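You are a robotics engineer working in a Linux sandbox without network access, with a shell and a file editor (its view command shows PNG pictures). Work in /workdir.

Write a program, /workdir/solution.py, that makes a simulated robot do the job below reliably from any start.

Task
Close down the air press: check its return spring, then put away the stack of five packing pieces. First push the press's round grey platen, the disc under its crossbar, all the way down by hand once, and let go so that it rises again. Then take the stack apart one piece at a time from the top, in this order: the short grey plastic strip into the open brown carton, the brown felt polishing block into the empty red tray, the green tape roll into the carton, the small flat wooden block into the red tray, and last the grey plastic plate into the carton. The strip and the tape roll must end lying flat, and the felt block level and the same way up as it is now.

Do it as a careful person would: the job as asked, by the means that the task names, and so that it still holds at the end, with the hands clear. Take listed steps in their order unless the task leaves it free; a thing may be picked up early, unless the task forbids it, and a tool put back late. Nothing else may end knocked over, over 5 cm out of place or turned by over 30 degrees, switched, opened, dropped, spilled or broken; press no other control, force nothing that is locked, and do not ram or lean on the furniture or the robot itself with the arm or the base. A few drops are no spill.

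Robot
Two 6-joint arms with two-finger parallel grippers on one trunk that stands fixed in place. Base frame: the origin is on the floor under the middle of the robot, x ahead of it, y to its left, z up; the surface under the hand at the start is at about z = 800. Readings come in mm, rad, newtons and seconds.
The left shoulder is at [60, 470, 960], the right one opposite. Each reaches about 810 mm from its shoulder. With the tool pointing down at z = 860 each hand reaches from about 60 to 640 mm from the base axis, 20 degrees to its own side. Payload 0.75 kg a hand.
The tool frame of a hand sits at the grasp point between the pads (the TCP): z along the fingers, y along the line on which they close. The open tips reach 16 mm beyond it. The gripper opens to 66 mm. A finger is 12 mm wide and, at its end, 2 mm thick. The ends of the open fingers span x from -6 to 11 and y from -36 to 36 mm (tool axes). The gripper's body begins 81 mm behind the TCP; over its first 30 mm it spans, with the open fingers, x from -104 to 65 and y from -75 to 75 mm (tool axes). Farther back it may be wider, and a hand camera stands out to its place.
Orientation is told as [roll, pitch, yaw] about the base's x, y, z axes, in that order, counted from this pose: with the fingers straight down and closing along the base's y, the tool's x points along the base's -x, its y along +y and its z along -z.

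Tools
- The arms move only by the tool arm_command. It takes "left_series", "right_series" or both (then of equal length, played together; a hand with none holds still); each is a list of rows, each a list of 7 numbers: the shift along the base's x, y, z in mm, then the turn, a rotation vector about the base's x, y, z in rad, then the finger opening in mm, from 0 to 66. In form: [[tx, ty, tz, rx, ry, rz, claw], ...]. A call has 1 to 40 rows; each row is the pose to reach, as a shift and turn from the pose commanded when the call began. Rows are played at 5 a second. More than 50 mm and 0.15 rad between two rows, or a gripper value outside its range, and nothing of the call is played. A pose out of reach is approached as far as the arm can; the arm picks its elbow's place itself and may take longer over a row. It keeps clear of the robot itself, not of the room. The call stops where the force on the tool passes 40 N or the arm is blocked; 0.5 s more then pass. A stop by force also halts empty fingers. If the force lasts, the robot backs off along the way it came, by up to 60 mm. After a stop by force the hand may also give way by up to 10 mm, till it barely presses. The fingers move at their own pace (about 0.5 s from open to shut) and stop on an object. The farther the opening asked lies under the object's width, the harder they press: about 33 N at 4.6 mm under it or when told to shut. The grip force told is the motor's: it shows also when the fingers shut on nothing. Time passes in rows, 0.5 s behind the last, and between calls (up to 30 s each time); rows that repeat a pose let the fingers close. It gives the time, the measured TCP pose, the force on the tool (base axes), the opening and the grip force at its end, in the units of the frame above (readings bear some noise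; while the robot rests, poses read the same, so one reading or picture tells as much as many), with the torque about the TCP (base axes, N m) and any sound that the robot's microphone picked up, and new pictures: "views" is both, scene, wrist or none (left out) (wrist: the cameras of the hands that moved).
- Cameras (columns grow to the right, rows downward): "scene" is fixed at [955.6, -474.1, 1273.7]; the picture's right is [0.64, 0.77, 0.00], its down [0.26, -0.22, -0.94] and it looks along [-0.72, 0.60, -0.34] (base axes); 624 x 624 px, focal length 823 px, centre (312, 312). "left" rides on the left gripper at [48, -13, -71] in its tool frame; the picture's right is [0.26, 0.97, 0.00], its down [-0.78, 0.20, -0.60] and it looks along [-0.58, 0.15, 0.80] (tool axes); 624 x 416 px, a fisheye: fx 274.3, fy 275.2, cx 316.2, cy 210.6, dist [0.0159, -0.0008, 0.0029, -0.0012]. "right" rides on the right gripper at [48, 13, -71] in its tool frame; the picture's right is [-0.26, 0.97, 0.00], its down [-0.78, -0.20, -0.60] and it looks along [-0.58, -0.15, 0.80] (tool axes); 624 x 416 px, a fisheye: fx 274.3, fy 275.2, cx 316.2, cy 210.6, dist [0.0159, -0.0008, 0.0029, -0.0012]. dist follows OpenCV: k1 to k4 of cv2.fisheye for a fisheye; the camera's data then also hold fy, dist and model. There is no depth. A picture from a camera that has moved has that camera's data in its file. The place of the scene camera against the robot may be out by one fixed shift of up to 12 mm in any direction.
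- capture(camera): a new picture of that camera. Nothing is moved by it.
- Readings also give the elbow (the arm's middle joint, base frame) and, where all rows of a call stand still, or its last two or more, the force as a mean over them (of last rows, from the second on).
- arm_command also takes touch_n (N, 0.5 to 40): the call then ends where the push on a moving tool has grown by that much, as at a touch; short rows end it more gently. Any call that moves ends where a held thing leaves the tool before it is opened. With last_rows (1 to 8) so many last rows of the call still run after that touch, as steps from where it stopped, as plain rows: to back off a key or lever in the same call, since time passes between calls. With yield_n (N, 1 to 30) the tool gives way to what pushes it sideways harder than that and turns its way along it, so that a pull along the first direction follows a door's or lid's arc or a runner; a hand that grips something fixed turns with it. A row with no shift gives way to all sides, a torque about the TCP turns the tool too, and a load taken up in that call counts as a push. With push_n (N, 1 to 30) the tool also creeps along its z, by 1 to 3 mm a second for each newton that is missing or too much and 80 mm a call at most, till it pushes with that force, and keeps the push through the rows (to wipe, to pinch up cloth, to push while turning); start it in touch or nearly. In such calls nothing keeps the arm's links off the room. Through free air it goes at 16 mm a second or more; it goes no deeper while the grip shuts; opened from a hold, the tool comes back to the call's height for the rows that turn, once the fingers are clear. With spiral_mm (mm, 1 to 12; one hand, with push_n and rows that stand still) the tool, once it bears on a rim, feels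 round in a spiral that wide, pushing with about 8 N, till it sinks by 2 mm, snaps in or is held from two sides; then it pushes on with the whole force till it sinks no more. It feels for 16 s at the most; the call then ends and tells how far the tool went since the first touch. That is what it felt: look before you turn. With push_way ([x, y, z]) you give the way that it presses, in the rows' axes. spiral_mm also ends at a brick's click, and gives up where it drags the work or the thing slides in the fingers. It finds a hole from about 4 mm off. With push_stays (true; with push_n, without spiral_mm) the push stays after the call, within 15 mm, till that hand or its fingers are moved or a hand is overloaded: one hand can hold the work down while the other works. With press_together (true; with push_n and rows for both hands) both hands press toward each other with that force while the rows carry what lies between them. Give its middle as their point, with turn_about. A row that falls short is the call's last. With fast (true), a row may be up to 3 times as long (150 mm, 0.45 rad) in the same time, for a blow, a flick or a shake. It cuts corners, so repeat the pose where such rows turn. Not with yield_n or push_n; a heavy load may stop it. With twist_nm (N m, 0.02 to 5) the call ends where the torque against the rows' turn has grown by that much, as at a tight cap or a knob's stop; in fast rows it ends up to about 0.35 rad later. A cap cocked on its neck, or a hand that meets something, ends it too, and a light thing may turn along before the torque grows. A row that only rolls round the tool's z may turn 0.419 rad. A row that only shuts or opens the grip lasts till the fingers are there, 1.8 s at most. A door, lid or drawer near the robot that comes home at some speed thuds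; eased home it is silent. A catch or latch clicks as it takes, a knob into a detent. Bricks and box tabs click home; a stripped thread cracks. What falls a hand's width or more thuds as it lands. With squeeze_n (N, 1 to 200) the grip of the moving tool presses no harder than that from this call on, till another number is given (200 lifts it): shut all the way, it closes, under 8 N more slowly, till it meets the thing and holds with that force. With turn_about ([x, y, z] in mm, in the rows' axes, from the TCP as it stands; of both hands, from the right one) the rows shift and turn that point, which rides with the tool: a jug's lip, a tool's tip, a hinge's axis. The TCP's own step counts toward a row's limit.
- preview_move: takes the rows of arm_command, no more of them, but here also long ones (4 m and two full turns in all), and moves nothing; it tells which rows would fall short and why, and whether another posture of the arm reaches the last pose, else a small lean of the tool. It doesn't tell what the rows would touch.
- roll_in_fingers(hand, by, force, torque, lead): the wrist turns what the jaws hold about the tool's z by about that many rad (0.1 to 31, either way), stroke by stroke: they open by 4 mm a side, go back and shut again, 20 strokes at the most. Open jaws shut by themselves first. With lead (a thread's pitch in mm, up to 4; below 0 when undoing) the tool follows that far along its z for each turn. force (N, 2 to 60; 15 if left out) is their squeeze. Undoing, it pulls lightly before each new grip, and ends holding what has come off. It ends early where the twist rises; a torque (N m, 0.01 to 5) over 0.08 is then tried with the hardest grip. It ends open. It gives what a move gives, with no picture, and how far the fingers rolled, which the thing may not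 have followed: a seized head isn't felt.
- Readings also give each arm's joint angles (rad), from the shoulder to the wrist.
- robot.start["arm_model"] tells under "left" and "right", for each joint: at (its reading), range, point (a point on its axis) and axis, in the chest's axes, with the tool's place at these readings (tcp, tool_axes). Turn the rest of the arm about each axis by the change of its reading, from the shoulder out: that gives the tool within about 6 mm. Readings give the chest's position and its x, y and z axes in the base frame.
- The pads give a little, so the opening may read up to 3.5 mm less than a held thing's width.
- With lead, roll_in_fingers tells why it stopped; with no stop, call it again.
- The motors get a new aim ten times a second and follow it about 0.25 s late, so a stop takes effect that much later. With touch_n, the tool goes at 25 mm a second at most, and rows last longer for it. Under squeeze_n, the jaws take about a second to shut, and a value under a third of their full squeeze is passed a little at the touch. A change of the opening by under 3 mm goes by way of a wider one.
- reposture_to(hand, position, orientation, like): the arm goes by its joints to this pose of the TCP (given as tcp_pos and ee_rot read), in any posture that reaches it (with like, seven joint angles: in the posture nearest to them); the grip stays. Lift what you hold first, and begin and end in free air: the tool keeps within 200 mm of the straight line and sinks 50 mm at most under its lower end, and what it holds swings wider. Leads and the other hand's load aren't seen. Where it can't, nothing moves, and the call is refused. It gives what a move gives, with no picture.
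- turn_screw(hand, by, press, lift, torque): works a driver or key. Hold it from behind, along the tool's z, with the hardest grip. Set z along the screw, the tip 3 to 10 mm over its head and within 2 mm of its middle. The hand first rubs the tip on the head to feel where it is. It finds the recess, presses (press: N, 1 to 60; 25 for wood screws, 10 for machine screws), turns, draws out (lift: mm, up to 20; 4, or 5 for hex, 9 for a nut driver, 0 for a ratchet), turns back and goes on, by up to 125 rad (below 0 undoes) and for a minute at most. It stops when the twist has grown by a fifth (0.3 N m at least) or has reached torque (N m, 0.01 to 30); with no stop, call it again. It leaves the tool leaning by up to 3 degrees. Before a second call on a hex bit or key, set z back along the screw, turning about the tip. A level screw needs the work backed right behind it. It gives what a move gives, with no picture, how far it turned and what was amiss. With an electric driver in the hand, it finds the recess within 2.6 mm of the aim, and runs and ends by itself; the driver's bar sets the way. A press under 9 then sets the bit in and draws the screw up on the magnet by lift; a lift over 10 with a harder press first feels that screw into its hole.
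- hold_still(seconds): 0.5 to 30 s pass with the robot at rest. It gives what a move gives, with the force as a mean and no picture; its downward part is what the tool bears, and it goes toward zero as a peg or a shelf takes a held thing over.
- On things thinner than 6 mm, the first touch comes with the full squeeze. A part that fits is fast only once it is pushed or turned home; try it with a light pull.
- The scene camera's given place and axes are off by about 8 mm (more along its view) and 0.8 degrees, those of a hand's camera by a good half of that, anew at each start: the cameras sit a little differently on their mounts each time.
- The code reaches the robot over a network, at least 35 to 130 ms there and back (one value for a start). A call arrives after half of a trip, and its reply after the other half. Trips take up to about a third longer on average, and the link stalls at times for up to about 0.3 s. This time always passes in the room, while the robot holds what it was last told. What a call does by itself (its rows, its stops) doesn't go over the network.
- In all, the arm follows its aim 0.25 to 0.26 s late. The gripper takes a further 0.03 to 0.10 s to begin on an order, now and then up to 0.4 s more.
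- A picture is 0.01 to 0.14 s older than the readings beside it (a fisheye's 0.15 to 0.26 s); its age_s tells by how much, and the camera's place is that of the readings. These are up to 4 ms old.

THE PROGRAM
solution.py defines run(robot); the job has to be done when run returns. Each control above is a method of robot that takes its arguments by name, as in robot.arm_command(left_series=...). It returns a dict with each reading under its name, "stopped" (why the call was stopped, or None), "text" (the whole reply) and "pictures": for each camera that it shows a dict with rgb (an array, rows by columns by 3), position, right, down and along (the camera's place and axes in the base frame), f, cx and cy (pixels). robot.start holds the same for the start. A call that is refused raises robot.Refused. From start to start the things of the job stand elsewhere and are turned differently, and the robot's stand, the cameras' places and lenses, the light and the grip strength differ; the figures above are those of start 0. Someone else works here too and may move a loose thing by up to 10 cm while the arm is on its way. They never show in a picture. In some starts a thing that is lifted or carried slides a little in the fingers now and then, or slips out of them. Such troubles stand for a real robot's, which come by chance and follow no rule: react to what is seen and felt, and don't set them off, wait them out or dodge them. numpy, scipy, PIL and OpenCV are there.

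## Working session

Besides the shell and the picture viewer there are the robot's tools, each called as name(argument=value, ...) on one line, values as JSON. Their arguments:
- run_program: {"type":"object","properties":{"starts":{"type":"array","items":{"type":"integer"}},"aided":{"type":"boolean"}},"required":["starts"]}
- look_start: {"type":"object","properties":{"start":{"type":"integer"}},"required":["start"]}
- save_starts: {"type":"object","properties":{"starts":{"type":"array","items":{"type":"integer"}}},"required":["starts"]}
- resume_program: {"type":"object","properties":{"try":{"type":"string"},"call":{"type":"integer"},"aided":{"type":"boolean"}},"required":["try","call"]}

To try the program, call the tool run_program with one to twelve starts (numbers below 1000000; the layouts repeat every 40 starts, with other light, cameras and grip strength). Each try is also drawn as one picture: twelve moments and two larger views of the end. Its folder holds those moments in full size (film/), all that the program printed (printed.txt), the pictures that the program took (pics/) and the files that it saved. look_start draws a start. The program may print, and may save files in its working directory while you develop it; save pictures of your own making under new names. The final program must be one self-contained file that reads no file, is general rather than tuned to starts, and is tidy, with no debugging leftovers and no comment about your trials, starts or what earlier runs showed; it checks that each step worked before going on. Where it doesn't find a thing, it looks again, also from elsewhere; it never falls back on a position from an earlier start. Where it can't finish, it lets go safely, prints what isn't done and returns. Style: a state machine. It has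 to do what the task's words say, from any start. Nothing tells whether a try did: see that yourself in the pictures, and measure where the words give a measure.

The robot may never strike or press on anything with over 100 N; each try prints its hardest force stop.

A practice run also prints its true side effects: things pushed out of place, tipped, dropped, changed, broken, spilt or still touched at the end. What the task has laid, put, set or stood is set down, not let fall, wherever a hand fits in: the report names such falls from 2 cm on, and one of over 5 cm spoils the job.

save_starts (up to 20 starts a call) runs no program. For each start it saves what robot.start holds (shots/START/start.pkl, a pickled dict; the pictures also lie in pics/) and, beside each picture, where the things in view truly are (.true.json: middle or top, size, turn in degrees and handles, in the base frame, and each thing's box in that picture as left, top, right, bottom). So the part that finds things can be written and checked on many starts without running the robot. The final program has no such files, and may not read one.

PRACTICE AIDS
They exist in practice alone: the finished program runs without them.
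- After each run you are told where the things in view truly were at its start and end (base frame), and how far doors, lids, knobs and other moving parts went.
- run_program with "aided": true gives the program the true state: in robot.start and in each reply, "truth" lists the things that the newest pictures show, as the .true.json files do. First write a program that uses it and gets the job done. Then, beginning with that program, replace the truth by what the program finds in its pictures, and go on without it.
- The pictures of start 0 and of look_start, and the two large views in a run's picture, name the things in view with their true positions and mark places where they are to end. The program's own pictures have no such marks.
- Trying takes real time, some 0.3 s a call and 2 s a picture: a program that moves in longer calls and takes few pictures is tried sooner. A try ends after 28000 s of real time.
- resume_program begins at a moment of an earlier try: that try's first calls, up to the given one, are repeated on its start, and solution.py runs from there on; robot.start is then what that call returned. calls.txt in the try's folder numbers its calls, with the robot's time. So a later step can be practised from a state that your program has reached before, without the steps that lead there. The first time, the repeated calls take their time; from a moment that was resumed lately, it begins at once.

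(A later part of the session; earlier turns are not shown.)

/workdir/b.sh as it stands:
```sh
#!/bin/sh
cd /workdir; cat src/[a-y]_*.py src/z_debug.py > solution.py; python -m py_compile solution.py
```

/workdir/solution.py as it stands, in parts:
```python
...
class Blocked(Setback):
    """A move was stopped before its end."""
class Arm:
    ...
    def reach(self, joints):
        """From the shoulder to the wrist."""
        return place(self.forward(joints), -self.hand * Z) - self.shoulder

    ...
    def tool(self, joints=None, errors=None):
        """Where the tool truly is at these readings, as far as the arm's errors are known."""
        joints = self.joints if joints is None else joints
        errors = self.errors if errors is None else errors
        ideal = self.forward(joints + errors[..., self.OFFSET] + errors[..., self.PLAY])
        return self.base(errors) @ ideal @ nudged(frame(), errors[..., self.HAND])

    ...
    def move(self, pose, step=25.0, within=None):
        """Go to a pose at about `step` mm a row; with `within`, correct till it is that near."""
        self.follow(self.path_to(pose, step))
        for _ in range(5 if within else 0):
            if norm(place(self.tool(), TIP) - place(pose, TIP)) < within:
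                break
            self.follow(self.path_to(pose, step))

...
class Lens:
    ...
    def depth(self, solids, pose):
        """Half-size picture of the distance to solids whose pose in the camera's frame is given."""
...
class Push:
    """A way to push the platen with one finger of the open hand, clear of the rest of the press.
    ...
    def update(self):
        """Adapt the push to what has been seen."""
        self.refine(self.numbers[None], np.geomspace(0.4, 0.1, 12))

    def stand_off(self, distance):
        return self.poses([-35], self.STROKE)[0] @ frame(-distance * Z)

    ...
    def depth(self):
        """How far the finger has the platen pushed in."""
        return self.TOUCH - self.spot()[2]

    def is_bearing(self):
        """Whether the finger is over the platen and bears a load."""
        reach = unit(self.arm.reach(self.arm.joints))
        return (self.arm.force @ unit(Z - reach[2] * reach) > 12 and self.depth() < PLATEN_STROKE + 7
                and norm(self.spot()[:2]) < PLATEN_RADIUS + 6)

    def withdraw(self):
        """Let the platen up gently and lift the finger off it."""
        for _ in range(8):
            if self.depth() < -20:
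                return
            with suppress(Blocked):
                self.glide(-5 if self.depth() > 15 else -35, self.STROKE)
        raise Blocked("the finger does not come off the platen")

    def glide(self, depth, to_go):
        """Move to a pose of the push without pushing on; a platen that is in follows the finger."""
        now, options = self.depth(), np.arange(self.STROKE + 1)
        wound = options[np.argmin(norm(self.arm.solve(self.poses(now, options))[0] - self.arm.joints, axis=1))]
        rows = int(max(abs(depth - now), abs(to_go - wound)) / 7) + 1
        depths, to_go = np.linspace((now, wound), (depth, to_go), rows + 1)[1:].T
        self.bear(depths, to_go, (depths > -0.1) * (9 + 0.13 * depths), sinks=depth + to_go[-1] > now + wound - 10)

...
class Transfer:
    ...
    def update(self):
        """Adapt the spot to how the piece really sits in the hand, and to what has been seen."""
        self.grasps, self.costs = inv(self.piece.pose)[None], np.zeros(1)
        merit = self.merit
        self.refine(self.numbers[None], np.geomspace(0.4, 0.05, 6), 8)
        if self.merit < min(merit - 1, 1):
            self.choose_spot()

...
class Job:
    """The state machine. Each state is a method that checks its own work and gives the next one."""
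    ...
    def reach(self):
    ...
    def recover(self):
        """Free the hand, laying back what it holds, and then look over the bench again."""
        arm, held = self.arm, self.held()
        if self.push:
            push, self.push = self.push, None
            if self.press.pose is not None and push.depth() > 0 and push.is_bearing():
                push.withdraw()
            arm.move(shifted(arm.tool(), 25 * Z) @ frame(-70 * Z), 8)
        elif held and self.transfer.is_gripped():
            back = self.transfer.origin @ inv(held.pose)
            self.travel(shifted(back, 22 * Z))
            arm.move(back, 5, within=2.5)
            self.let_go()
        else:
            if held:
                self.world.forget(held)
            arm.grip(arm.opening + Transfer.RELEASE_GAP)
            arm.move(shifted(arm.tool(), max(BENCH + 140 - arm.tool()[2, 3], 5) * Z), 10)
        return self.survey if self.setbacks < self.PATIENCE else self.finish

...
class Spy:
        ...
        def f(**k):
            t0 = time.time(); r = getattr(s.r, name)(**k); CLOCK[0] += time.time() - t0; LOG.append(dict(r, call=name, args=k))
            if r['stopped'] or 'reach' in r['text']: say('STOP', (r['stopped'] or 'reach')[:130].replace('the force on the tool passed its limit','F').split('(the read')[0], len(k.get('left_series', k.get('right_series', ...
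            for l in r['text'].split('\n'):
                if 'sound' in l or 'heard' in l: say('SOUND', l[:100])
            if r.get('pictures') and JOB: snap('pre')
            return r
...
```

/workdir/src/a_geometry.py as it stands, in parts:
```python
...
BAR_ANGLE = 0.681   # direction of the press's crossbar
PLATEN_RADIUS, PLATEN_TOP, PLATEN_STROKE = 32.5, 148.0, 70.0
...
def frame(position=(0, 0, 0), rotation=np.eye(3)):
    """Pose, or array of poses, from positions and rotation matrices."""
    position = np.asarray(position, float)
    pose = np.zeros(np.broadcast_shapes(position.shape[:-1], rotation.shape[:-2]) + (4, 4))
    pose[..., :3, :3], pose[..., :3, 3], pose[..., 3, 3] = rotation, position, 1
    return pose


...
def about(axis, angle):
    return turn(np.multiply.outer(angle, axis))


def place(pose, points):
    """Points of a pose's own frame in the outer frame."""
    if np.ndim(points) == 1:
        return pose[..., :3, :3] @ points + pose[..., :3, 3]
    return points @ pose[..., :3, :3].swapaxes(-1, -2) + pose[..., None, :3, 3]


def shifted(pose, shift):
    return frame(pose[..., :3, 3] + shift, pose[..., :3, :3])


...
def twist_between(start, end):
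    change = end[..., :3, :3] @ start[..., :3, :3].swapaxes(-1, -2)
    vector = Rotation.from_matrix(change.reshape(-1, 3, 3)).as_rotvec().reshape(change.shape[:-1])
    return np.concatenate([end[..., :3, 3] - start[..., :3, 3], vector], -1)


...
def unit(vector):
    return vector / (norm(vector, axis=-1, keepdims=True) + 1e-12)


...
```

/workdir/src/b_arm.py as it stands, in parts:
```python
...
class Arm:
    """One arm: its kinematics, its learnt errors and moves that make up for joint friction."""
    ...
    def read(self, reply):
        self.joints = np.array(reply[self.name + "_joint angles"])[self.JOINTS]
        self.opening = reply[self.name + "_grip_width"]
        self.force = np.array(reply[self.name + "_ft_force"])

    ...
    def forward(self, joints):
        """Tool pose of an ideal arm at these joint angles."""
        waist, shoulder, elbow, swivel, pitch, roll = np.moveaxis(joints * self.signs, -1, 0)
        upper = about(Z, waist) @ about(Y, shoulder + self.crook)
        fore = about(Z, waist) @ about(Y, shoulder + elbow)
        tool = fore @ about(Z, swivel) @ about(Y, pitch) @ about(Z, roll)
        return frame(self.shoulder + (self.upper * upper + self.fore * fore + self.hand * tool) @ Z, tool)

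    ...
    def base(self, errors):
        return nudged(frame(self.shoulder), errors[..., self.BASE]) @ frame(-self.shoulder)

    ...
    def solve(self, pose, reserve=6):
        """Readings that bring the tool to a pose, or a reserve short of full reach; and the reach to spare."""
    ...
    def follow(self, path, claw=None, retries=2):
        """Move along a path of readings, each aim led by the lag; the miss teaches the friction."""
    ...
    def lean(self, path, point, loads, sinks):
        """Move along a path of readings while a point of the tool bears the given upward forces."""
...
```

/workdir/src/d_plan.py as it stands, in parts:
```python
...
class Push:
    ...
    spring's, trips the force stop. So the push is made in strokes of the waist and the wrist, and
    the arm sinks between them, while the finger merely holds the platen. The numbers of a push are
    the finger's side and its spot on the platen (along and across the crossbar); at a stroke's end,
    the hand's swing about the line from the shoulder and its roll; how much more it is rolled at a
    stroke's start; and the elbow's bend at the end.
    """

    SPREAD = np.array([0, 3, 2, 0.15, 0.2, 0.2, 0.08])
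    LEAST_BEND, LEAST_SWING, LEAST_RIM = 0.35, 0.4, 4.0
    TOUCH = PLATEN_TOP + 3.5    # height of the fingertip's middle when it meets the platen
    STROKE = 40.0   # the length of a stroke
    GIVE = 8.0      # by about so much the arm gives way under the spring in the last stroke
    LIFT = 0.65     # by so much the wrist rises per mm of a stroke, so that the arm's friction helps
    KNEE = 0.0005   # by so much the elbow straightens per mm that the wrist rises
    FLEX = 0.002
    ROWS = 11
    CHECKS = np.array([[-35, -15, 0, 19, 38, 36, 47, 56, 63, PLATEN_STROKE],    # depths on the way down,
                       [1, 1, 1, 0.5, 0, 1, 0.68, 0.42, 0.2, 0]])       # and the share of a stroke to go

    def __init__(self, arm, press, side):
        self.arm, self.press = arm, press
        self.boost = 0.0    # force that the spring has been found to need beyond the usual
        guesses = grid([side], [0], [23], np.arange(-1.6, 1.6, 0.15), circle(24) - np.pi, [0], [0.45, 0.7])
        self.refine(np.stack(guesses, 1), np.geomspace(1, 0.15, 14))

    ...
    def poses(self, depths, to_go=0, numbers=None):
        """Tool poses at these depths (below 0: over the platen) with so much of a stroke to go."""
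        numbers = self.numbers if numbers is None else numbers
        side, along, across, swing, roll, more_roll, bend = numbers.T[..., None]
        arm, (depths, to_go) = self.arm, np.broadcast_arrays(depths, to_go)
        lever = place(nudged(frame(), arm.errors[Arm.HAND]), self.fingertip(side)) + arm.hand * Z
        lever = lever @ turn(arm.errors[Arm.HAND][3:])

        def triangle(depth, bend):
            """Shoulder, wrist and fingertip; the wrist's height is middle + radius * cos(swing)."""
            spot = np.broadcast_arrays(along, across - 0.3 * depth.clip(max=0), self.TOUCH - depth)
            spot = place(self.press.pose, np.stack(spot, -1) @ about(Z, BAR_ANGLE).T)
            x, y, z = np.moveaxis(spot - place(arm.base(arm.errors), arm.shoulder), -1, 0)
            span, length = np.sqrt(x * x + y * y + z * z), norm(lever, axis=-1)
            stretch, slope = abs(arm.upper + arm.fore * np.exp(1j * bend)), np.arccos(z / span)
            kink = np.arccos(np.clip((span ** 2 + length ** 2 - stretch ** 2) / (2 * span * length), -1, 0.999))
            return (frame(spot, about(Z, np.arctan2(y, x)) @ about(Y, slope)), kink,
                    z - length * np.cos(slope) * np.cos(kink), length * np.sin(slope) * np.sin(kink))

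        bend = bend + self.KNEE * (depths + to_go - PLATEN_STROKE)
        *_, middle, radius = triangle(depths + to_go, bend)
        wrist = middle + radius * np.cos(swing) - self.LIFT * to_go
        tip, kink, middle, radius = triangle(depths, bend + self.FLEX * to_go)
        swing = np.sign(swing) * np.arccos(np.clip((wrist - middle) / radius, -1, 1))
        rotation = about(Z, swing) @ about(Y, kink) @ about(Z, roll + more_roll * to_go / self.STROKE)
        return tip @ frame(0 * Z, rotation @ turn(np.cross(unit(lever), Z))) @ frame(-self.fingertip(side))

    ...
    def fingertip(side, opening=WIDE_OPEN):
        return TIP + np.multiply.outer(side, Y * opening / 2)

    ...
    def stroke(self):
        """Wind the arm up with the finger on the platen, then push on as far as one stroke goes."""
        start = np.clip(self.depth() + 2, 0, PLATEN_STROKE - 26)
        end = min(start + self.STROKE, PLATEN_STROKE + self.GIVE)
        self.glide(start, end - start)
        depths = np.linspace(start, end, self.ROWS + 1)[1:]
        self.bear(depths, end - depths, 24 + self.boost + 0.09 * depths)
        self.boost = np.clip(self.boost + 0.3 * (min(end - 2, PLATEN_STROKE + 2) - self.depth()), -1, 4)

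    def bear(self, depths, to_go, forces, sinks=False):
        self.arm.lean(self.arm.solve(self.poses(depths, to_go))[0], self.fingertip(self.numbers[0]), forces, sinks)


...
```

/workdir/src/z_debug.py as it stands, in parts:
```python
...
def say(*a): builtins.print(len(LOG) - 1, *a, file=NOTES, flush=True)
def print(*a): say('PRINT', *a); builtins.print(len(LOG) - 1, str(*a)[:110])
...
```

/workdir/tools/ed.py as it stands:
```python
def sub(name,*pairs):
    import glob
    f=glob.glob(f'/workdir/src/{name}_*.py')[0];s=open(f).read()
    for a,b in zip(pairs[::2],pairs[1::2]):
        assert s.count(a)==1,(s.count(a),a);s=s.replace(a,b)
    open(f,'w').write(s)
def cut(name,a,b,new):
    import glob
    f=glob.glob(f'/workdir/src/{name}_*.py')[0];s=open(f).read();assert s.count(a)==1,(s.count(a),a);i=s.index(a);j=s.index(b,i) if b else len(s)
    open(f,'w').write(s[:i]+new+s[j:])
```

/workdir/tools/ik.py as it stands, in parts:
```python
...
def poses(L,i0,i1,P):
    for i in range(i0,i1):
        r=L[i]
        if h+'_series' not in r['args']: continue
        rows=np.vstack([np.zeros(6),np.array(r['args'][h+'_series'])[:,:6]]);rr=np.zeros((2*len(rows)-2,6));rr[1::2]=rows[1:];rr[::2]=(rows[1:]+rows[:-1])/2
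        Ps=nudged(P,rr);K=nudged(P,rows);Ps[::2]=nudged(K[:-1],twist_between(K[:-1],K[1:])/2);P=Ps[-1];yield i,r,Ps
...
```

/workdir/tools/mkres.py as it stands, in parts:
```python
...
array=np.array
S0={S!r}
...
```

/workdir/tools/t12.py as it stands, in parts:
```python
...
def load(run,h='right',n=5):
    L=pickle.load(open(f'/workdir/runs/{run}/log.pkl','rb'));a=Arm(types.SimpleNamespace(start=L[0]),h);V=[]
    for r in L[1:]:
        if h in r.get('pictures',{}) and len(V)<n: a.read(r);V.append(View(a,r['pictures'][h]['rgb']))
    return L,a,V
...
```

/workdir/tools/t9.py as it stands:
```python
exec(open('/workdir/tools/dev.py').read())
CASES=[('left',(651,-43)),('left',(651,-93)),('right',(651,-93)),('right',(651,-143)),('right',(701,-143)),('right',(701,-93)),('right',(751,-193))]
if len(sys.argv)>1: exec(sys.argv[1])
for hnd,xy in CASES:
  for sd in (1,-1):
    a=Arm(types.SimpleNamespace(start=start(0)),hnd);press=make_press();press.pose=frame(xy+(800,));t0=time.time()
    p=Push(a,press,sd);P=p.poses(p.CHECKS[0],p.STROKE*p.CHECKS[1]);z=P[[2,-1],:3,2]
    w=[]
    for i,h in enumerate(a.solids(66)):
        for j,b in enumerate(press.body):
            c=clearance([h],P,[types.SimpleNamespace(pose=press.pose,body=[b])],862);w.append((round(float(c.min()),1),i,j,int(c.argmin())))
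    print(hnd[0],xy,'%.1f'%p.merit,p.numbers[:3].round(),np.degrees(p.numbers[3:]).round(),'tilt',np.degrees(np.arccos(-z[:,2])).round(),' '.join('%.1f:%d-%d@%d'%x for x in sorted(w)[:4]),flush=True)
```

```bash
cd /workdir && cat tools/mkres.py; cat > tmp/exp19.py <<'E'
def run(robot):
    now=robot.start;robot.start=S0;a=Arm(robot,'right');robot.start=now;a.read(now)
    for bend in (.36,.24):
        q=np.array([0.45,0.55,bend+a.crook,-.5,.85,.5]);a.follow(np.linspace(a.joints,q,25)[1:]);P=a.forward(a.aim)
        def go(tw,n,tag):
            nonlocal P
            W=P@frame(-a.hand*Z);w=W[:3,3]-a.shoulder;u=unit(w);t=unit(np.cross(Z,u));k=np.arange(1,n+1)
            if tag=='rot': Ws=frame(W[:3,3],about(t,tw*k)@W[:3,:3])
            if tag=='rad': Ws=shifted(W,np.outer(tw*k,u))
            if tag=='tan': Ws=frame(a.shoulder+about(t,tw*k/600)@w,W[:3,:3])
            Ps=Ws@frame(a.hand*Z);r=robot.arm_command(right_series=np.c_[twist_between(P,Ps),66+0*k].tolist());P=Ps[-1];a.read(r)
            d=(a.joints-a.solve(P,0)[0])*1e3;return '%.0f,%.0f,%.0f F%.0f'%(d[1],d[2],d[4],u@a.force)
        for tag,s in (('rot',.04),('rad',-.4),('tan',4)):
            for sg in (1,-1): say('R',bend,tag,sg*s,' | '.join(go(sg*s,1,tag) for i in range(10)))
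            say('R',bend,tag,'long',' | '.join(go(sg*s,10,tag) for sg in (1,0,-1,0,1,-1)))
E
./b.sh; python tools/mkres.py 046_start89 tmp/exp19.py
```

```text
import sys,pickle,glob,numpy as np
run,f=sys.argv[1:3]
S=pickle.load(open(f'/workdir/runs/{run}/log.pkl','rb'))[0]
S={k:v for k,v in S.items() if k not in('text','truth')}
S['pictures']={c:{k:(np.asarray(v).tolist()) for k,v in p.items() if k!='rgb'} for c,p in S['pictures'].items()}
src=''.join(open(f).read() for f in sorted(glob.glob('/workdir/src/[a-e]_*.py')))
src+=f'''
array=np.array
S0={S!r}
for p in S0['pictures'].values(): p['rgb']=np.zeros((416,624,3),'u1')
def mkarm(robot,h='right'):
    now=robot.start;robot.start=S0;a=Arm(robot,h);robot.start=now;a.read(now);return a
def info(a):
    P=a.forward(a.joints);u=unit(place(P,-a.hand*Z)-a.shoulder);t=unit(np.cross(Z,u))
    return 'q',(a.joints*1e3).round().astype(int),P[:3,3],'Fr,t,p',np.array([u,t,np.cross(u,t)])@a.force,'|%.0f|'%norm(a.force)
'''+open(f).read()+open('/workdir/src/z_debug.py').read()
open('/workdir/solution.py','w').write(src)
```

resume_program(try="046_start89", call=1)

```text
start 89: the program ran to its end; ended at 210 s after 158 calls; force stops 0; side effects: none; picture: runs/047_start89/film.png
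truly, at the start (base frame, mm): press platen middle [651.0, -143.0, 946.0], slid to -0.0 (shut 0.0, open 70.0); short grey plastic strip middle [360.0, -130.0, 882.0], turned -90.0 degrees; coaster carton middle [349.0, 16.0, 822.0], turned -85.0 degrees; felt polishing block middle [360.0, -130.0, 858.0], turned -90.0 degrees; red parts tray middle [328.0, -265.0, 816.0], turned -174.0 degrees; insulating tape middle [360.0, -130.0, 832.0], turned -90.0 degrees; wooden packing piece middle [360.0, -130.0, 819.0], turned -90.0 degrees; grey plastic plate middle [360.0, -130.0, 807.0], turned -90.0 degrees; clamp pad middle [527.0, -234.0, 830.0], slid to -0.0 (shut 0.0, open 30.0); cork pad middle [565.0, 415.0, 811.0], turned -90.0 degrees; grooved pine coaster middle [555.0, 555.0, 806.0], turned -82.0 degrees; cork pad middle [566.0, 413.0, 808.0], turned -93.0 degrees; cork pad middle [565.0, 416.0, 805.0], turned -88.0 degrees; green cork tray middle [565.0, 415.0, 809.0], turned -90.0 degrees
truly, at the end (base frame, mm): press platen middle [651.0, -143.0, 946.0], slid to -0.0 (shut 0.0, open 70.0); short grey plastic strip middle [360.0, -130.0, 882.0], turned -90.0 degrees; coaster carton middle [349.0, 16.0, 822.0], turned -85.0 degrees; felt polishing block middle [360.0, -130.0, 858.0], turned -90.0 degrees; red parts tray middle [328.0, -265.0, 816.0], turned -174.0 degrees; insulating tape middle [360.0, -130.0, 832.0], turned -90.0 degrees; wooden packing piece middle [360.0, -130.0, 819.0], turned -90.0 degrees; grey plastic plate middle [360.0, -130.0, 807.0], turned -90.0 degrees; cork pad middle [565.0, 415.0, 811.0], turned -90.0 degrees; cork pad middle [566.0, 413.0, 808.0], turned -93.0 degrees; cork pad middle [565.0, 416.0, 805.0], turned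 -88.0 degrees; green cork tray middle [565.0, 415.0, 809.0], turned -90.0 degrees; grooved pine coaster middle [555.0, 555.0, 806.0], turned -82.0 degrees; tools drawer middle [356.0, 507.0, 675.0], slid to 0.0 (shut 0.0, open 340.0)
truly, parts that move: press platen slides from 0 (shut) to 70 (open) mm: -0 at the start, -0 to -0 on the way, -0 at the end; clamp pad slides from 0 (shut) to 30 (open) mm: -0 at the start, -0 to -0 on the way, -0 at the end; tools drawer slides from 0 (shut) to 340 (open) mm: 0 at the start, 0 to 0 on the way, 0 at the end; transfer pusher slides from 0 (shut) to 122 (open) mm: -0 at the start, -0 to -0 on the way, -0 at the end
```

```bash
cd /workdir; cut -d' ' -f3- runs/047*/notes.txt
```

```text
0.36 rot 0.04 -0,24,-17 F-3 | -0,24,-23 F4 | -0,22,-16 F7 | -0,27,-17 F-3 | -0,29,-18 F3 | -0,29,-19 F7 | -2,43,-26 F22 | -0,41,-20 F-3 | 1,26,-7 F-31 | -2,43,-24 F16
0.36 rot -0.04 -2,41,-7 F3 | -0,40,-5 F-10 | -0,24,0 F-8 | 1,22,2 F-26 | 1,10,5 F8 | 1,10,3 F9 | 1,12,0 F8 | 3,10,7 F-23 | 3,12,4 F-14 | 1,17,-1 F14
0.36 rot long 3,31,-17 F-23 | 3,26,-9 F-21 | 5,7,11 F-29 | 6,5,11 F-20 | 3,29,-23 F20 | 3,21,-1 F14
0.36 rad -0.4 7,30,-8 F18 | 10,21,-4 F-15 | 12,22,-5 F26 | 16,15,-2 F26 | 19,10,1 F24 | 22,4,2 F29 | 26,-1,5 F27 | 28,-0,3 F29 | 31,-5,6 F27 | 35,-12,9 F25
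0.36 rad 0.4 31,-5,6 F24 | 28,4,3 F23 | 23,10,0 F21 | 19,17,-5 F19 | 18,22,-6 F-19 | 15,24,-9 F-24 | 11,31,-12 F-22 | 7,32,-10 F-25 | 4,37,-14 F-26 | 1,31,-11 F-30
0.36 rad long 31,2,-0 F31 | 31,5,-1 F26 | -0,34,-13 F-12 | -0,33,-13 F-8 | 31,5,-0 F32 | 1,19,-5 F-33
0.36 tan 4 1,12,3 F-24 | -8,14,1 F-0 | -5,12,2 F-5 | -1,10,5 F-16 | 4,7,7 F-24 | -4,8,3 F8 | -11,24,-8 F11 | -14,26,-6 F11 | -12,26,-5 F8 | -8,24,-2 F-8
0.36 tan -4 -1,22,-8 F-23 | 7,15,-4 F-31 | 12,15,-6 F-9 | 19,17,-10 F11 | 25,17,-10 F15 | 30,19,-11 F27 | 34,19,-10 F22 | 31,22,-13 F25 | 31,24,-16 F31 | 31,26,-13 F24
0.36 tan long 2,14,5 F-30 | 4,10,5 F-25 | 26,29,-17 F33 | 26,31,-17 F27 | -6,21,-1 F-9 | 43,8,-3 F10
0.24 rot 0.04 28,14,-10 F28 | 33,2,-0 F-10 | 31,4,0 F-11 | 28,2,-6 F20 | 28,-0,-2 F8 | 34,-22,14 F-15 | 31,-3,9 F-13 | 28,4,-2 F-1 | 26,9,-4 F-8 | 19,21,-11 F29
0.24 rot -0.04 10,39,-13 F22 | 10,37,-7 F25 | 12,33,-3 F9 | 17,9,12 F-16 | 10,40,-12 F25 | 21,-3,13 F-17 | 10,32,-8 F28 | 17,12,7 F-17 | 10,26,-4 F11 | 5,61,-25 F21
0.24 rot long 8,28,-6 F-15 | 8,23,-3 F-12 | 12,5,10 F-20 | 12,4,8 F-15 | 10,25,-1 F-5 | 15,-5,20 F-11
0.24 rad -0.4 22,-19,24 F-10 | 23,-19,19 F21 | 27,-22,21 F23 | 31,-23,20 F25 | 31,-6,13 F31 | 35,-7,14 F33 | 36,-8,15 F35 | 40,-15,19 F33 | 38,-12,16 F35 | 40,-19,20 F26
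0.24 rad 0.4 38,-15,18 F-10 | 33,-3,12 F8 | 31,-5,13 F-16 | 26,-3,13 F-18 | 24,-9,13 F-22 | 17,4,8 F-5 | 15,2,7 F-23 | 9,13,3 F-22 | 8,-3,10 F-27 | 1,9,6 F-25
0.24 rad long 39,-12,15 F30 | 37,-12,15 F25 | 5,-9,13 F-28 | 7,-10,13 F-22 | 40,-17,17 F36 | 19,-38,25 F-18
0.24 tan 4 13,-36,26 F5 | 21,-45,34 F-13 | 4,-7,15 F1 | -7,23,0 F16 | -12,21,4 F1 | -12,18,8 F-7 | -5,11,12 F-23 | 2,-5,17 F-14 | -1,-3,15 F-6 | -12,16,5 F12
0.24 tan -4 -3,11,2 F-14 | 2,16,1 F8 | 9,12,-0 F6 | 19,7,6 F-10 | 24,2,7 F11 | 33,-2,8 F-3 | 41,-9,14 F-5 | 32,2,4 F28 | 37,-0,5 F16 | 45,-14,15 F-8
0.24 tan long -14,12,7 F9 | -12,14,5 F5 | 45,-12,13 F2 | 43,-14,15 F2 | 3,-21,22 F6 | 31,5,3 F9
robot 289 all 291 cpu 1
```

```bash
cd /workdir && cat > tmp/e.py <<'E'
from ed import *
cut('d','    LIFT = 0.65','    CHECKS','''    PACE = 8.0      # mm of a stroke in one row
    FLEX = 0.16     # by so much the arm stretches per mm of a stroke, so that the elbow's friction helps
    LIFT = 0.05
''')
cut('d','        def triangle(depth, bend):','        swing = np.sign','''        def triangle(depth, stretch):
            """Shoulder, wrist and fingertip; the wrist's height is middle + radius * cos(swing)."""
            spot = np.broadcast_arrays(along, across - 0.4 * (depth + 12).clip(max=0), self.TOUCH - depth)
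            spot = place(self.press.pose, np.stack(spot, -1) @ about(Z, BAR_ANGLE).T)
            x, y, z = np.moveaxis(spot - place(arm.base(arm.errors), arm.shoulder), -1, 0)
            span, length = np.sqrt(x * x + y * y + z * z), norm(lever, axis=-1)
            slope = np.arccos(z / span)
            kink = np.arccos(np.clip((span ** 2 + length ** 2 - stretch ** 2) / (2 * span * length), -1, 0.999))
            return (frame(spot, about(Z, np.arctan2(y, x)) @ about(Y, slope)), kink,
                    z - length * np.cos(slope) * np.cos(kink), length * np.sin(slope) * np.sin(kink))

        stretch = (arm.upper + arm.fore) * np.cos(bend / 2)
        *_, middle, radius = triangle(depths + to_go, stretch)
        stretch = stretch - self.FLEX * to_go
        more_bend = 2 * np.arccos(stretch / (arm.upper + arm.fore)) - bend
        wrist = middle + radius * np.cos(swing) - arm.fore * more_bend - self.LIFT * to_go
        tip, kink, middle, radius = triangle(depths, stretch)
''')
sub('d','np.linspace(start, end, self.ROWS + 1)[1:]','np.linspace(start, end, round((end - start) / self.PACE) + 1)[1:]',
 'LEAST_RIM = 0.35, 0.4, 4.0','LEAST_RIM = 0.25, 0.4, 4.5',
 'self.arm.lean(self.arm.solve(self.poses(depths, to_go))[0], self.fingertip(self.numbers[0]), forces, sinks)','''path = self.arm.solve(self.poses(depths, to_go), reserve=2)[0]
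        self.arm.lean(path, self.fingertip(self.numbers[0]), forces, sinks)''')
E
PYTHONPATH=tools python tmp/e.py; ./b.sh; python tools/t9.py
```

```text
l (651, -43) 7.8 [ 1.  5. 23.] [  23. -145.  -20.   43.] tilt [91. 73.] 7.1:0-0@8 7.1:1-5@4 7.9:0-4@5 7.9:1-4@1
l (651, -43) 7.8 [-1.  7. 23.] [ 24.  43. -31.  45.] tilt [94. 77.] 6.9:1-0@8 7.2:0-5@4 7.6:1-4@6 8.7:0-4@1
l (651, -93) 3.5 [ 1. -2. 27.] [  26. -149.  -27.   23.] tilt [95. 73.] 5.9:1-5@4 6.3:1-6@4 10.2:0-0@8 11.0:0-4@6
l (651, -93) 4.8 [-1.  2. 26.] [ 28.  42. -40.  25.] tilt [96. 77.] 7.1:1-0@9 7.3:0-5@4 8.2:1-4@7 8.5:0-6@3
r (651, -93) 2.8 [ 1. 10. 26.] [ -33. -159.   10.   22.] tilt [62. 40.] 5.4:4-5@7 5.6:5-5@9 6.1:4-0@9 6.5:1-0@9
r (651, -93) 3.9 [-1. -9. 24.] [-33.  25.  12.  27.] tilt [62. 41.] 5.5:0-0@9 6.2:9-5@9 6.5:4-5@7 6.5:6-6@9
r (651, -143) 7.6 [ 1.  2. 22.] [ -34. -156.    2.   34.] tilt [58. 38.] 7.5:1-0@9 10.6:1-4@1 10.8:4-5@7 10.9:4-0@9
r (651, -143) 4.6 [-1. -8. 24.] [-34.  23.  14.  43.] tilt [60. 40.] 6.3:9-5@9 6.4:7-10@4 7.7:0-0@9 7.7:6-5@9
r (701, -143) 2.0 [ 1. 10. 25.] [ -29. -165.   16.   20.] tilt [64. 41.] 4.4:4-5@7 4.4:5-5@9 5.9:4-0@9 6.2:1-0@9
r (701, -143) 3.5 [ -1. -10.  23.] [-31.  16.  23.  24.] tilt [64. 41.] 5.9:4-5@9 5.9:9-5@9 6.0:6-6@9 6.1:6-5@9
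r (701, -93) -5.4 [ 1. -9. 26.] [ -24. -142.   22.   20.] tilt [68. 45.] -3.9:4-1@9 -3.7:4-5@7 -3.2:7-0@5 -3.2:7-1@5
r (701, -93) -3.4 [-1.  3. 28.] [-25.  15.  26.  15.] tilt [70. 46.] -1.7:4-0@9 -1.7:4-5@7 0.6:9-5@9 1.3:0-0@9
r (751, -193) -0.9 [ 1.  0. 28.] [-55. -36.  17.  20.] tilt [93. 71.] 0.4:4-5@9 0.5:9-5@9 0.7:6-6@9 0.7:9-6@9
r (751, -193) 1.6 [-1. -6. 26.] [-24.  11.  25.  18.] tilt [67. 43.] 4.5:4-0@9 4.5:4-5@9 4.5:9-5@9 4.6:0-0@9
```

```bash
cd /workdir && cat > tmp/e.py <<'E'
from ed import *
sub('d','38, 36, 47, 56, 63, PLATEN_STROKE]','38, 36, 44, 53, 62, PLATEN_STROKE]')
E
PYTHONPATH=tools python tmp/e.py; ./b.sh; python tools/t9.py | tail -4; python tools/t9.py "Push.FLEX=.125" | tail -4; grep -l truth tmp/*.py; cat shots/0/*right*.true.json 2>/dev/null | head -c 600 || ls shots/0; ls shots/0 shots/0/pics
```

```text
r (701, -93) -5.1 [  1. -13.  24.] [ -27. -138.  -13.   15.] tilt [65. 45.] -2.3:4-5@8 -2.1:4-1@9 -2.1:4-7@9 -0.9:4-0@9
r (701, -93) -2.7 [-1.  3. 28.] [-26.  16.  22.  17.] tilt [70. 47.] -1.0:4-5@5 -0.9:4-0@9 -0.6:9-5@9 1.9:0-0@9
r (751, -193) -1.4 [  1. -15.  22.] [ -24. -154.    2.   17.] tilt [63. 41.] 1.0:4-5@8 1.9:4-0@9 2.2:1-0@4 3.3:4-1@9
r (751, -193) 1.6 [-1. -6. 26.] [-25.  13.  21.  19.] tilt [66. 44.] 4.1:4-5@9 4.1:9-5@9 4.6:0-0@9 4.8:4-0@9
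r (701, -93) -4.0 [ 1. -8. 26.] [ -25. -140.   19.   15.] tilt [67. 45.] -2.4:4-5@8 -2.4:7-0@5 -2.4:7-1@5 -2.4:7-2@5
r (701, -93) -1.9 [-1.  1. 27.] [-27.  17.  24.  15.] tilt [69. 47.] -0.3:4-5@8 -0.2:4-0@9 0.9:9-5@9 2.5:0-0@9
r (751, -193) -0.9 [ 1. -1. 28.] [-54. -37.  21.  19.] tilt [90. 70.] 0.3:4-5@9 0.4:9-5@9 0.9:6-6@9 1.1:3-5@9
r (751, -193) 1.7 [-1. -7. 26.] [-25.  14.  25.  19.] tilt [66. 44.] 4.2:4-5@9 4.4:9-5@9 4.8:0-0@9 5.2:4-0@9
tmp/exp1.py
tmp/exp2.py
tmp/exp6.py
shots/0:
pics
start.pkl

shots/0/pics:
000_left.json
000_left.png
000_left.true.json
000_right.json
000_right.png
000_right.true.json
000_scene.json
000_scene.png
000_scene.true.json
```

```bash
cd /workdir && grep -h truth tmp/exp6.py tmp/exp2.py | cut -c1-250; python -c "
import json;d=json.load(open('shots/0/pics/000_scene.true.json'));d=d if isinstance(d,list) else d.get('things',d);print([x for x in d if 'platen' in str(x)])"
```

```text
    arms=[Arm(robot,'right'),Arm(robot,'left')];T={t['name']:t for t in robot.start['truth']}
    arms=[Arm(robot,'right'),Arm(robot,'left')];T={t['name']:t for t in robot.start['truth']}
[{'name': 'press platen', 'centre': [651.0, -43.0, 946.0], 'moves': 'slides', 'axis': [0.0, 0.0, -1.0], 'now': -0.0, 'shut_open': [0.0, 70.0], 'box': [469, 484, 565, 529]}]
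```

```bash
cd /workdir && cat > tmp/e.py <<'E'
from ed import *
cut('d','    def withdraw(self):','    def glide','''    def withdraw(self):
        """Let the platen up gently and lift the finger off it."""
        for _ in range(3):
            with suppress(Blocked):
                if self.depth() > 15:
                    self.glide(-5, self.STROKE)
                if self.depth() < 15:
                    return self.glide(-35, self.STROKE)
        raise Blocked("the finger does not come off the platen")

''')
sub('e','''            push, self.push = self.push, None
            if self.press.pose is not None and push.depth() > 0 and push.is_bearing():
                push.withdraw()
            arm.move(shifted(arm.tool(), 25 * Z) @ frame(-70 * Z), 8)
''','''            if self.press.pose is not None and self.push.depth() > 0 and self.push.is_bearing():
                self.push.withdraw()
            arm.move(arm.tool() @ frame(-110 * Z), 8)
            self.push = None
''')
E
PYTHONPATH=tools python tmp/e.py; cat > tmp/exp18.py <<'E'

real_push=Job.push_platen
def push_platen(job):
    a=job.arm;p=job.push;out=[]
    def do(f,*x,**k):
        try: f(*x,**k);return True
        except Setback as e: return False
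    def short(ok):
        u=unit(a.reach(a.joints));t=unit(np.cross(Z,u));o=p.spot()@about(Z,BAR_ANGLE)
        return '%.0f@%.0f F%.0f,%.0f'%(p.depth(),o[1],u@a.force,np.cross(u,t)@a.force)+'T'*('thud' in LOG[-1]['text']) if ok else 'X%s/%d'%((LOG[-1]['stopped'] or '')[15:17].strip(),len(LOG[-1]['args'][a.name+'_series']))
    def stroke():
        try: Push.stroke(p);out.append(short(True))
        except Setback: out.append(short(False));raise
    p.stroke=stroke;n0=p.numbers.copy()
    for rep in range(REPS):
      for v in VARIANTS:
        p.numbers=n0.copy();vars(p).update(v);out.clear();p.boost=0;p.update()
        for i in range(4):
            if do(a.move,p.poses([-9],40)[0],8,within=2.5): break
        ok=do(real_push,job)
        true=[t['now'] for t in job.robot.r.capture(camera=a.name).get('truth',[]) if t['name']=='press platen']
        n1=len(LOG);ok=ok and do(p.withdraw)
        say('R',*v.values(),'|'.join(out),true,'W%d'%sum(bool(l['stopped']) for l in LOG[n1:]),'' if ok else 'FAIL')
        if not ok:
            for i in range(3):
                if do(job.recover): break
            job.push=p;do(job.travel,p.stand_off(90));do(a.move,p.stand_off(8),10)
        if len(LOG)>260: return
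Job.push_platen=push_platen
E
./b.sh; cat tmp/exp18.py >> solution.py; echo "REPS=4;VARIANTS=[dict(FLEX=f,PACE=p) for f,p in ((.16,8),(.125,10),(.16,10),(.125,13))]" >> solution.py
```

```text
(no output)
```

run_program(starts=[83,92,99,68], aided=true)

```text
start 83: the program ran to its end; ended at 597 s after 282 calls; force stops 102, the hardest at 52 N; side effects: none; picture: runs/048_start83/film.png
truly, at the start (base frame, mm): press platen middle [701.0, -93.0, 946.0], slid to -0.0 (shut 0.0, open 70.0); short grey plastic strip middle [410.0, -80.0, 882.0], turned -90.0 degrees; coaster carton middle [466.0, 76.0, 822.0], turned -171.0 degrees; felt polishing block middle [410.0, -80.0, 858.0], turned -90.0 degrees; red parts tray middle [349.0, -269.0, 816.0], turned 163.0 degrees; insulating tape middle [410.0, -80.0, 832.0], turned -90.0 degrees; wooden packing piece middle [410.0, -80.0, 819.0], turned -90.0 degrees; grey plastic plate middle [410.0, -80.0, 807.0], turned -90.0 degrees; clamp pad middle [577.0, -184.0, 830.0], slid to -0.0 (shut 0.0, open 30.0); clear acrylic offcut middle [494.0, -454.0, 755.0], turned -108.0 degrees; black suction head middle [703.0, -345.0, 885.0], turned -90.0 degrees; pine blank middle [622.0, 197.0, 834.0], turned -88.0 degrees; cork scrap middle [677.0, -439.0, 879.0], turned -90.0 degrees
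truly, at the end (base frame, mm): press platen middle [701.0, -93.0, 946.0], slid to -0.0 (shut 0.0, open 70.0); short grey plastic strip middle [410.0, -80.0, 882.0], turned -90.0 degrees; coaster carton middle [466.0, 76.0, 822.0], turned -171.0 degrees; felt polishing block middle [410.0, -80.0, 858.0], turned -90.0 degrees; red parts tray middle [349.0, -269.0, 816.0], turned 163.0 degrees; insulating tape middle [410.0, -80.0, 832.0], turned -90.0 degrees; wooden packing piece middle [410.0, -80.0, 819.0], turned -90.0 degrees; grey plastic plate middle [410.0, -80.0, 807.0], turned -90.0 degrees; grooved pine coaster middle [719.0, -214.0, 864.0], turned -90.0 degrees; clamp pad middle [577.0, -184.0, 830.0], slid to -0.0 (shut 0.0, open 30.0); pine blank middle [622.0, 197.0, 834.0], turned -88.0 degrees; pine blank middle [621.0, 197.0, 822.0], turned -88.0 degrees; pine blank middle [622.0, 197.0, 810.0], turned -90.0 degrees; blue glue dauber middle [740.0, 195.0, 826.0], turned -80.0 degrees; transfer pusher middle [731.0, -319.0, 873.0], slid to -0.0 (shut 0.0, open 122.0); black suction head middle [703.0, -345.0, 885.0], turned -90.0 degrees
truly, parts that move: press platen slides from 0 (shut) to 70 (open) mm: -0 at the start, -0 to 70 on the way, -0 at the end; clamp pad slides from 0 (shut) to 30 (open) mm: -0 at the start, -0 to -0 on the way, -0 at the end; fittings drawer slides from 0 (shut) to 340 (open) mm: 0 at the start, 0 to 0 on the way, 0 at the end; transfer pusher slides from 0 (shut) to 122 (open) mm: -0 at the start, -0 to -0 on the way, -0 at the end
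276 Not done: the strip is not laid in the carton; the felt block is not laid in the red tray; the tape roll is no

start 92: the program ran to its end; ended at 607 s after 297 calls; force stops 116, the hardest at 57 N; side effects: none; picture: runs/048_start92/film.png
truly, at the start (base frame, mm): press platen middle [701.0, -93.0, 946.0], slid to -0.0 (shut 0.0, open 70.0); short grey plastic strip middle [410.0, -80.0, 882.0], turned -90.0 degrees; coaster carton middle [431.0, 130.0, 822.0], turned 83.0 degrees; felt polishing block middle [410.0, -80.0, 858.0], turned -90.0 degrees; red parts tray middle [378.0, -245.0, 816.0], turned -113.0 degrees; insulating tape middle [410.0, -80.0, 832.0], turned -90.0 degrees; wooden packing piece middle [410.0, -80.0, 819.0], turned -90.0 degrees; grey plastic plate middle [410.0, -80.0, 807.0], turned -90.0 degrees; clamp pad middle [577.0, -184.0, 830.0], slid to -0.0 (shut 0.0, open 30.0)
truly, at the end (base frame, mm): press platen middle [701.0, -93.0, 946.0], slid to -0.0 (shut 0.0, open 70.0); short grey plastic strip middle [410.0, -80.0, 882.0], turned -90.0 degrees; coaster carton middle [431.0, 130.0, 822.0], turned 83.0 degrees; felt polishing block middle [410.0, -80.0, 858.0], turned -90.0 degrees; red parts tray middle [378.0, -245.0, 816.0], turned -113.0 degrees; insulating tape middle [410.0, -80.0, 832.0], turned -90.0 degrees; wooden packing piece middle [410.0, -80.0, 819.0], turned -90.0 degrees; grey plastic plate middle [410.0, -80.0, 807.0], turned -90.0 degrees; grooved pine coaster middle [719.0, -214.0, 864.0], turned -90.0 degrees; clamp pad middle [577.0, -184.0, 830.0], slid to -0.0 (shut 0.0, open 30.0); pine blank middle [622.0, 197.0, 834.0], turned -88.0 degrees; pine blank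 middle [621.0, 197.0, 822.0], turned -88.0 degrees; pine blank middle [622.0, 197.0, 810.0], turned -90.0 degrees; blue glue dauber middle [740.0, 195.0, 826.0], turned -80.0 degrees; transfer pusher middle [731.0, -319.0, 873.0], slid to -0.0 (shut 0.0, open 122.0); black suction head middle [703.0, -345.0, 885.0], turned -90.0 degrees
truly, parts that move: press platen slides from 0 (shut) to 70 (open) mm: -0 at the start, -0 to 70 on the way, -0 at the end; clamp pad slides from 0 (shut) to 30 (open) mm: -0 at the start, -0 to -0 on the way, -0 at the end; fittings drawer slides from 0 (shut) to 340 (open) mm: 0 at the start, 0 to 0 on the way, 0 at the end; transfer pusher slides from 0 (shut) to 122 (open) mm: -0 at the start, -0 to -0 on the way, -0 at the end
290 Not done: the strip is not laid in the carton; the felt block is not laid in the red tray; the tape roll is no

start 99: the program ran to its end; ended at 575 s after 282 calls; force stops 53, the hardest at 43 N; side effects: none; picture: runs/048_start99/film.png
truly, at the start (base frame, mm): press platen middle [751.0, -193.0, 946.0], slid to -0.0 (shut 0.0, open 70.0); short grey plastic strip middle [460.0, -180.0, 882.0], turned -90.0 degrees; coaster carton middle [496.0, -3.0, 822.0], turned -35.0 degrees; felt polishing block middle [460.0, -180.0, 858.0], turned -90.0 degrees; red parts tray middle [377.0, -316.0, 816.0], turned -168.0 degrees; insulating tape middle [460.0, -180.0, 832.0], turned -90.0 degrees; wooden packing piece middle [460.0, -180.0, 819.0], turned -90.0 degrees; grey plastic plate middle [460.0, -180.0, 807.0], turned -90.0 degrees
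truly, at the end (base frame, mm): press platen middle [751.0, -193.0, 946.0], slid to -0.0 (shut 0.0, open 70.0); short grey plastic strip middle [460.0, -180.0, 882.0], turned -90.0 degrees; coaster carton middle [496.0, -3.0, 822.0], turned -35.0 degrees; felt polishing block middle [460.0, -180.0, 858.0], turned -90.0 degrees; red parts tray middle [377.0, -316.0, 816.0], turned -168.0 degrees; insulating tape middle [460.0, -180.0, 832.0], turned -90.0 degrees; wooden packing piece middle [460.0, -180.0, 819.0], turned -90.0 degrees; grey plastic plate middle [460.0, -180.0, 807.0], turned -90.0 degrees; grooved pine coaster middle [769.0, -314.0, 864.0], turned -90.0 degrees; clamp pad middle [627.0, -284.0, 830.0], slid to -0.0 (shut 0.0, open 30.0); pine blank middle [672.0, 97.0, 834.0], turned -88.0 degrees; pine blank middle [671.0, 97.0, 822.0], turned -88.0 degrees; blue glue dauber middle [790.0, 95.0, 826.0], turned -80.0 degrees; transfer pusher middle [781.0, -419.0, 873.0], slid to -0.0 (shut 0.0, open 122.0); black suction head middle [753.0, -445.0, 885.0], turned -90.0 degrees; black vacuum lever middle [913.0, 115.0, 883.0], turned to -25.0 degrees (shut -25.0, open 25.0)
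truly, parts that move: press platen slides from 0 (shut) to 70 (open) mm: -0 at the start, -0 to 70 on the way, -0 at the end; fittings drawer slides from 0 (shut) to 340 (open) mm: 0 at the start, 0 to 0 on the way, 0 at the end; clamp pad slides from 0 (shut) to 30 (open) mm: -0 at the start, -0 to -0 on the way, -0 at the end; tools drawer slides from 0 (shut) to 340 (open) mm: 0 at the start, 0 to 0 on the way, 0 at the end; transfer pusher slides from 0 (shut) to 122 (open) mm: -0 at the start, -0 to -0 on the way, -0 at the end; black vacuum lever turns from -25 (shut) to 25 (open) degrees: -25 at the start, -25 to -25 on the way, -25 at the end
267 Not done: the strip is not laid in the carton; the felt block is not laid in the red tray; the tape roll is no

start 68: the program ran to its end; ended at 602 s after 276 calls; force stops 83, the hardest at 47 N; side effects: none; picture: runs/048_start68/film.png
truly, at the start (base frame, mm): press platen middle [701.0, -93.0, 946.0], slid to -0.0 (shut 0.0, open 70.0); short grey plastic strip middle [410.0, -80.0, 882.0], turned -90.0 degrees; coaster carton middle [437.0, 65.0, 822.0], turned -52.0 degrees; felt polishing block middle [410.0, -80.0, 858.0], turned -90.0 degrees; red parts tray middle [373.0, -236.0, 816.0], turned -80.0 degrees; insulating tape middle [410.0, -80.0, 832.0], turned -90.0 degrees; wooden packing piece middle [410.0, -80.0, 819.0], turned -90.0 degrees; grey plastic plate middle [410.0, -80.0, 807.0], turned -90.0 degrees; clamp pad middle [577.0, -184.0, 830.0], slid to -0.0 (shut 0.0, open 30.0)
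truly, at the end (base frame, mm): press platen middle [701.0, -93.0, 946.0], slid to -0.0 (shut 0.0, open 70.0); short grey plastic strip middle [410.0, -80.0, 882.0], turned -90.0 degrees; coaster carton middle [437.0, 65.0, 822.0], turned -52.0 degrees; felt polishing block middle [410.0, -80.0, 858.0], turned -90.0 degrees; red parts tray middle [373.0, -236.0, 816.0], turned -80.0 degrees; insulating tape middle [410.0, -80.0, 832.0], turned -90.0 degrees; wooden packing piece middle [410.0, -80.0, 819.0], turned -90.0 degrees; grey plastic plate middle [410.0, -80.0, 807.0], turned -90.0 degrees; grooved pine coaster middle [719.0, -214.0, 864.0], turned -90.0 degrees; clamp pad middle [577.0, -184.0, 830.0], slid to -0.0 (shut 0.0, open 30.0); pine blank middle [622.0, 197.0, 834.0], turned -88.0 degrees; pine blank middle [621.0, 197.0, 822.0], turned -88.0 degrees; pine blank middle [622.0, 197.0, 810.0], turned -90.0 degrees; blue glue dauber middle [740.0, 195.0, 826.0], turned -80.0 degrees; transfer pusher middle [731.0, -319.0, 873.0], slid to -0.0 (shut 0.0, open 122.0); black suction head middle [703.0, -345.0, 885.0], turned -90.0 degrees
truly, parts that move: press platen slides from 0 (shut) to 70 (open) mm: -0 at the start, -0 to 70 on the way, -0 at the end; clamp pad slides from 0 (shut) to 30 (open) mm: -0 at the start, -0 to -0 on the way, -0 at the end; fittings drawer slides from 0 (shut) to 340 (open) mm: 0 at the start, 0 to 0 on the way, 0 at the end; transfer pusher slides from 0 (shut) to 122 (open) mm: -0 at the start, -0 to -0 on the way, -0 at the end
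266 Not done: the strip is not laid in the carton; the felt block is not laid in the red tray; the tape roll is no
```

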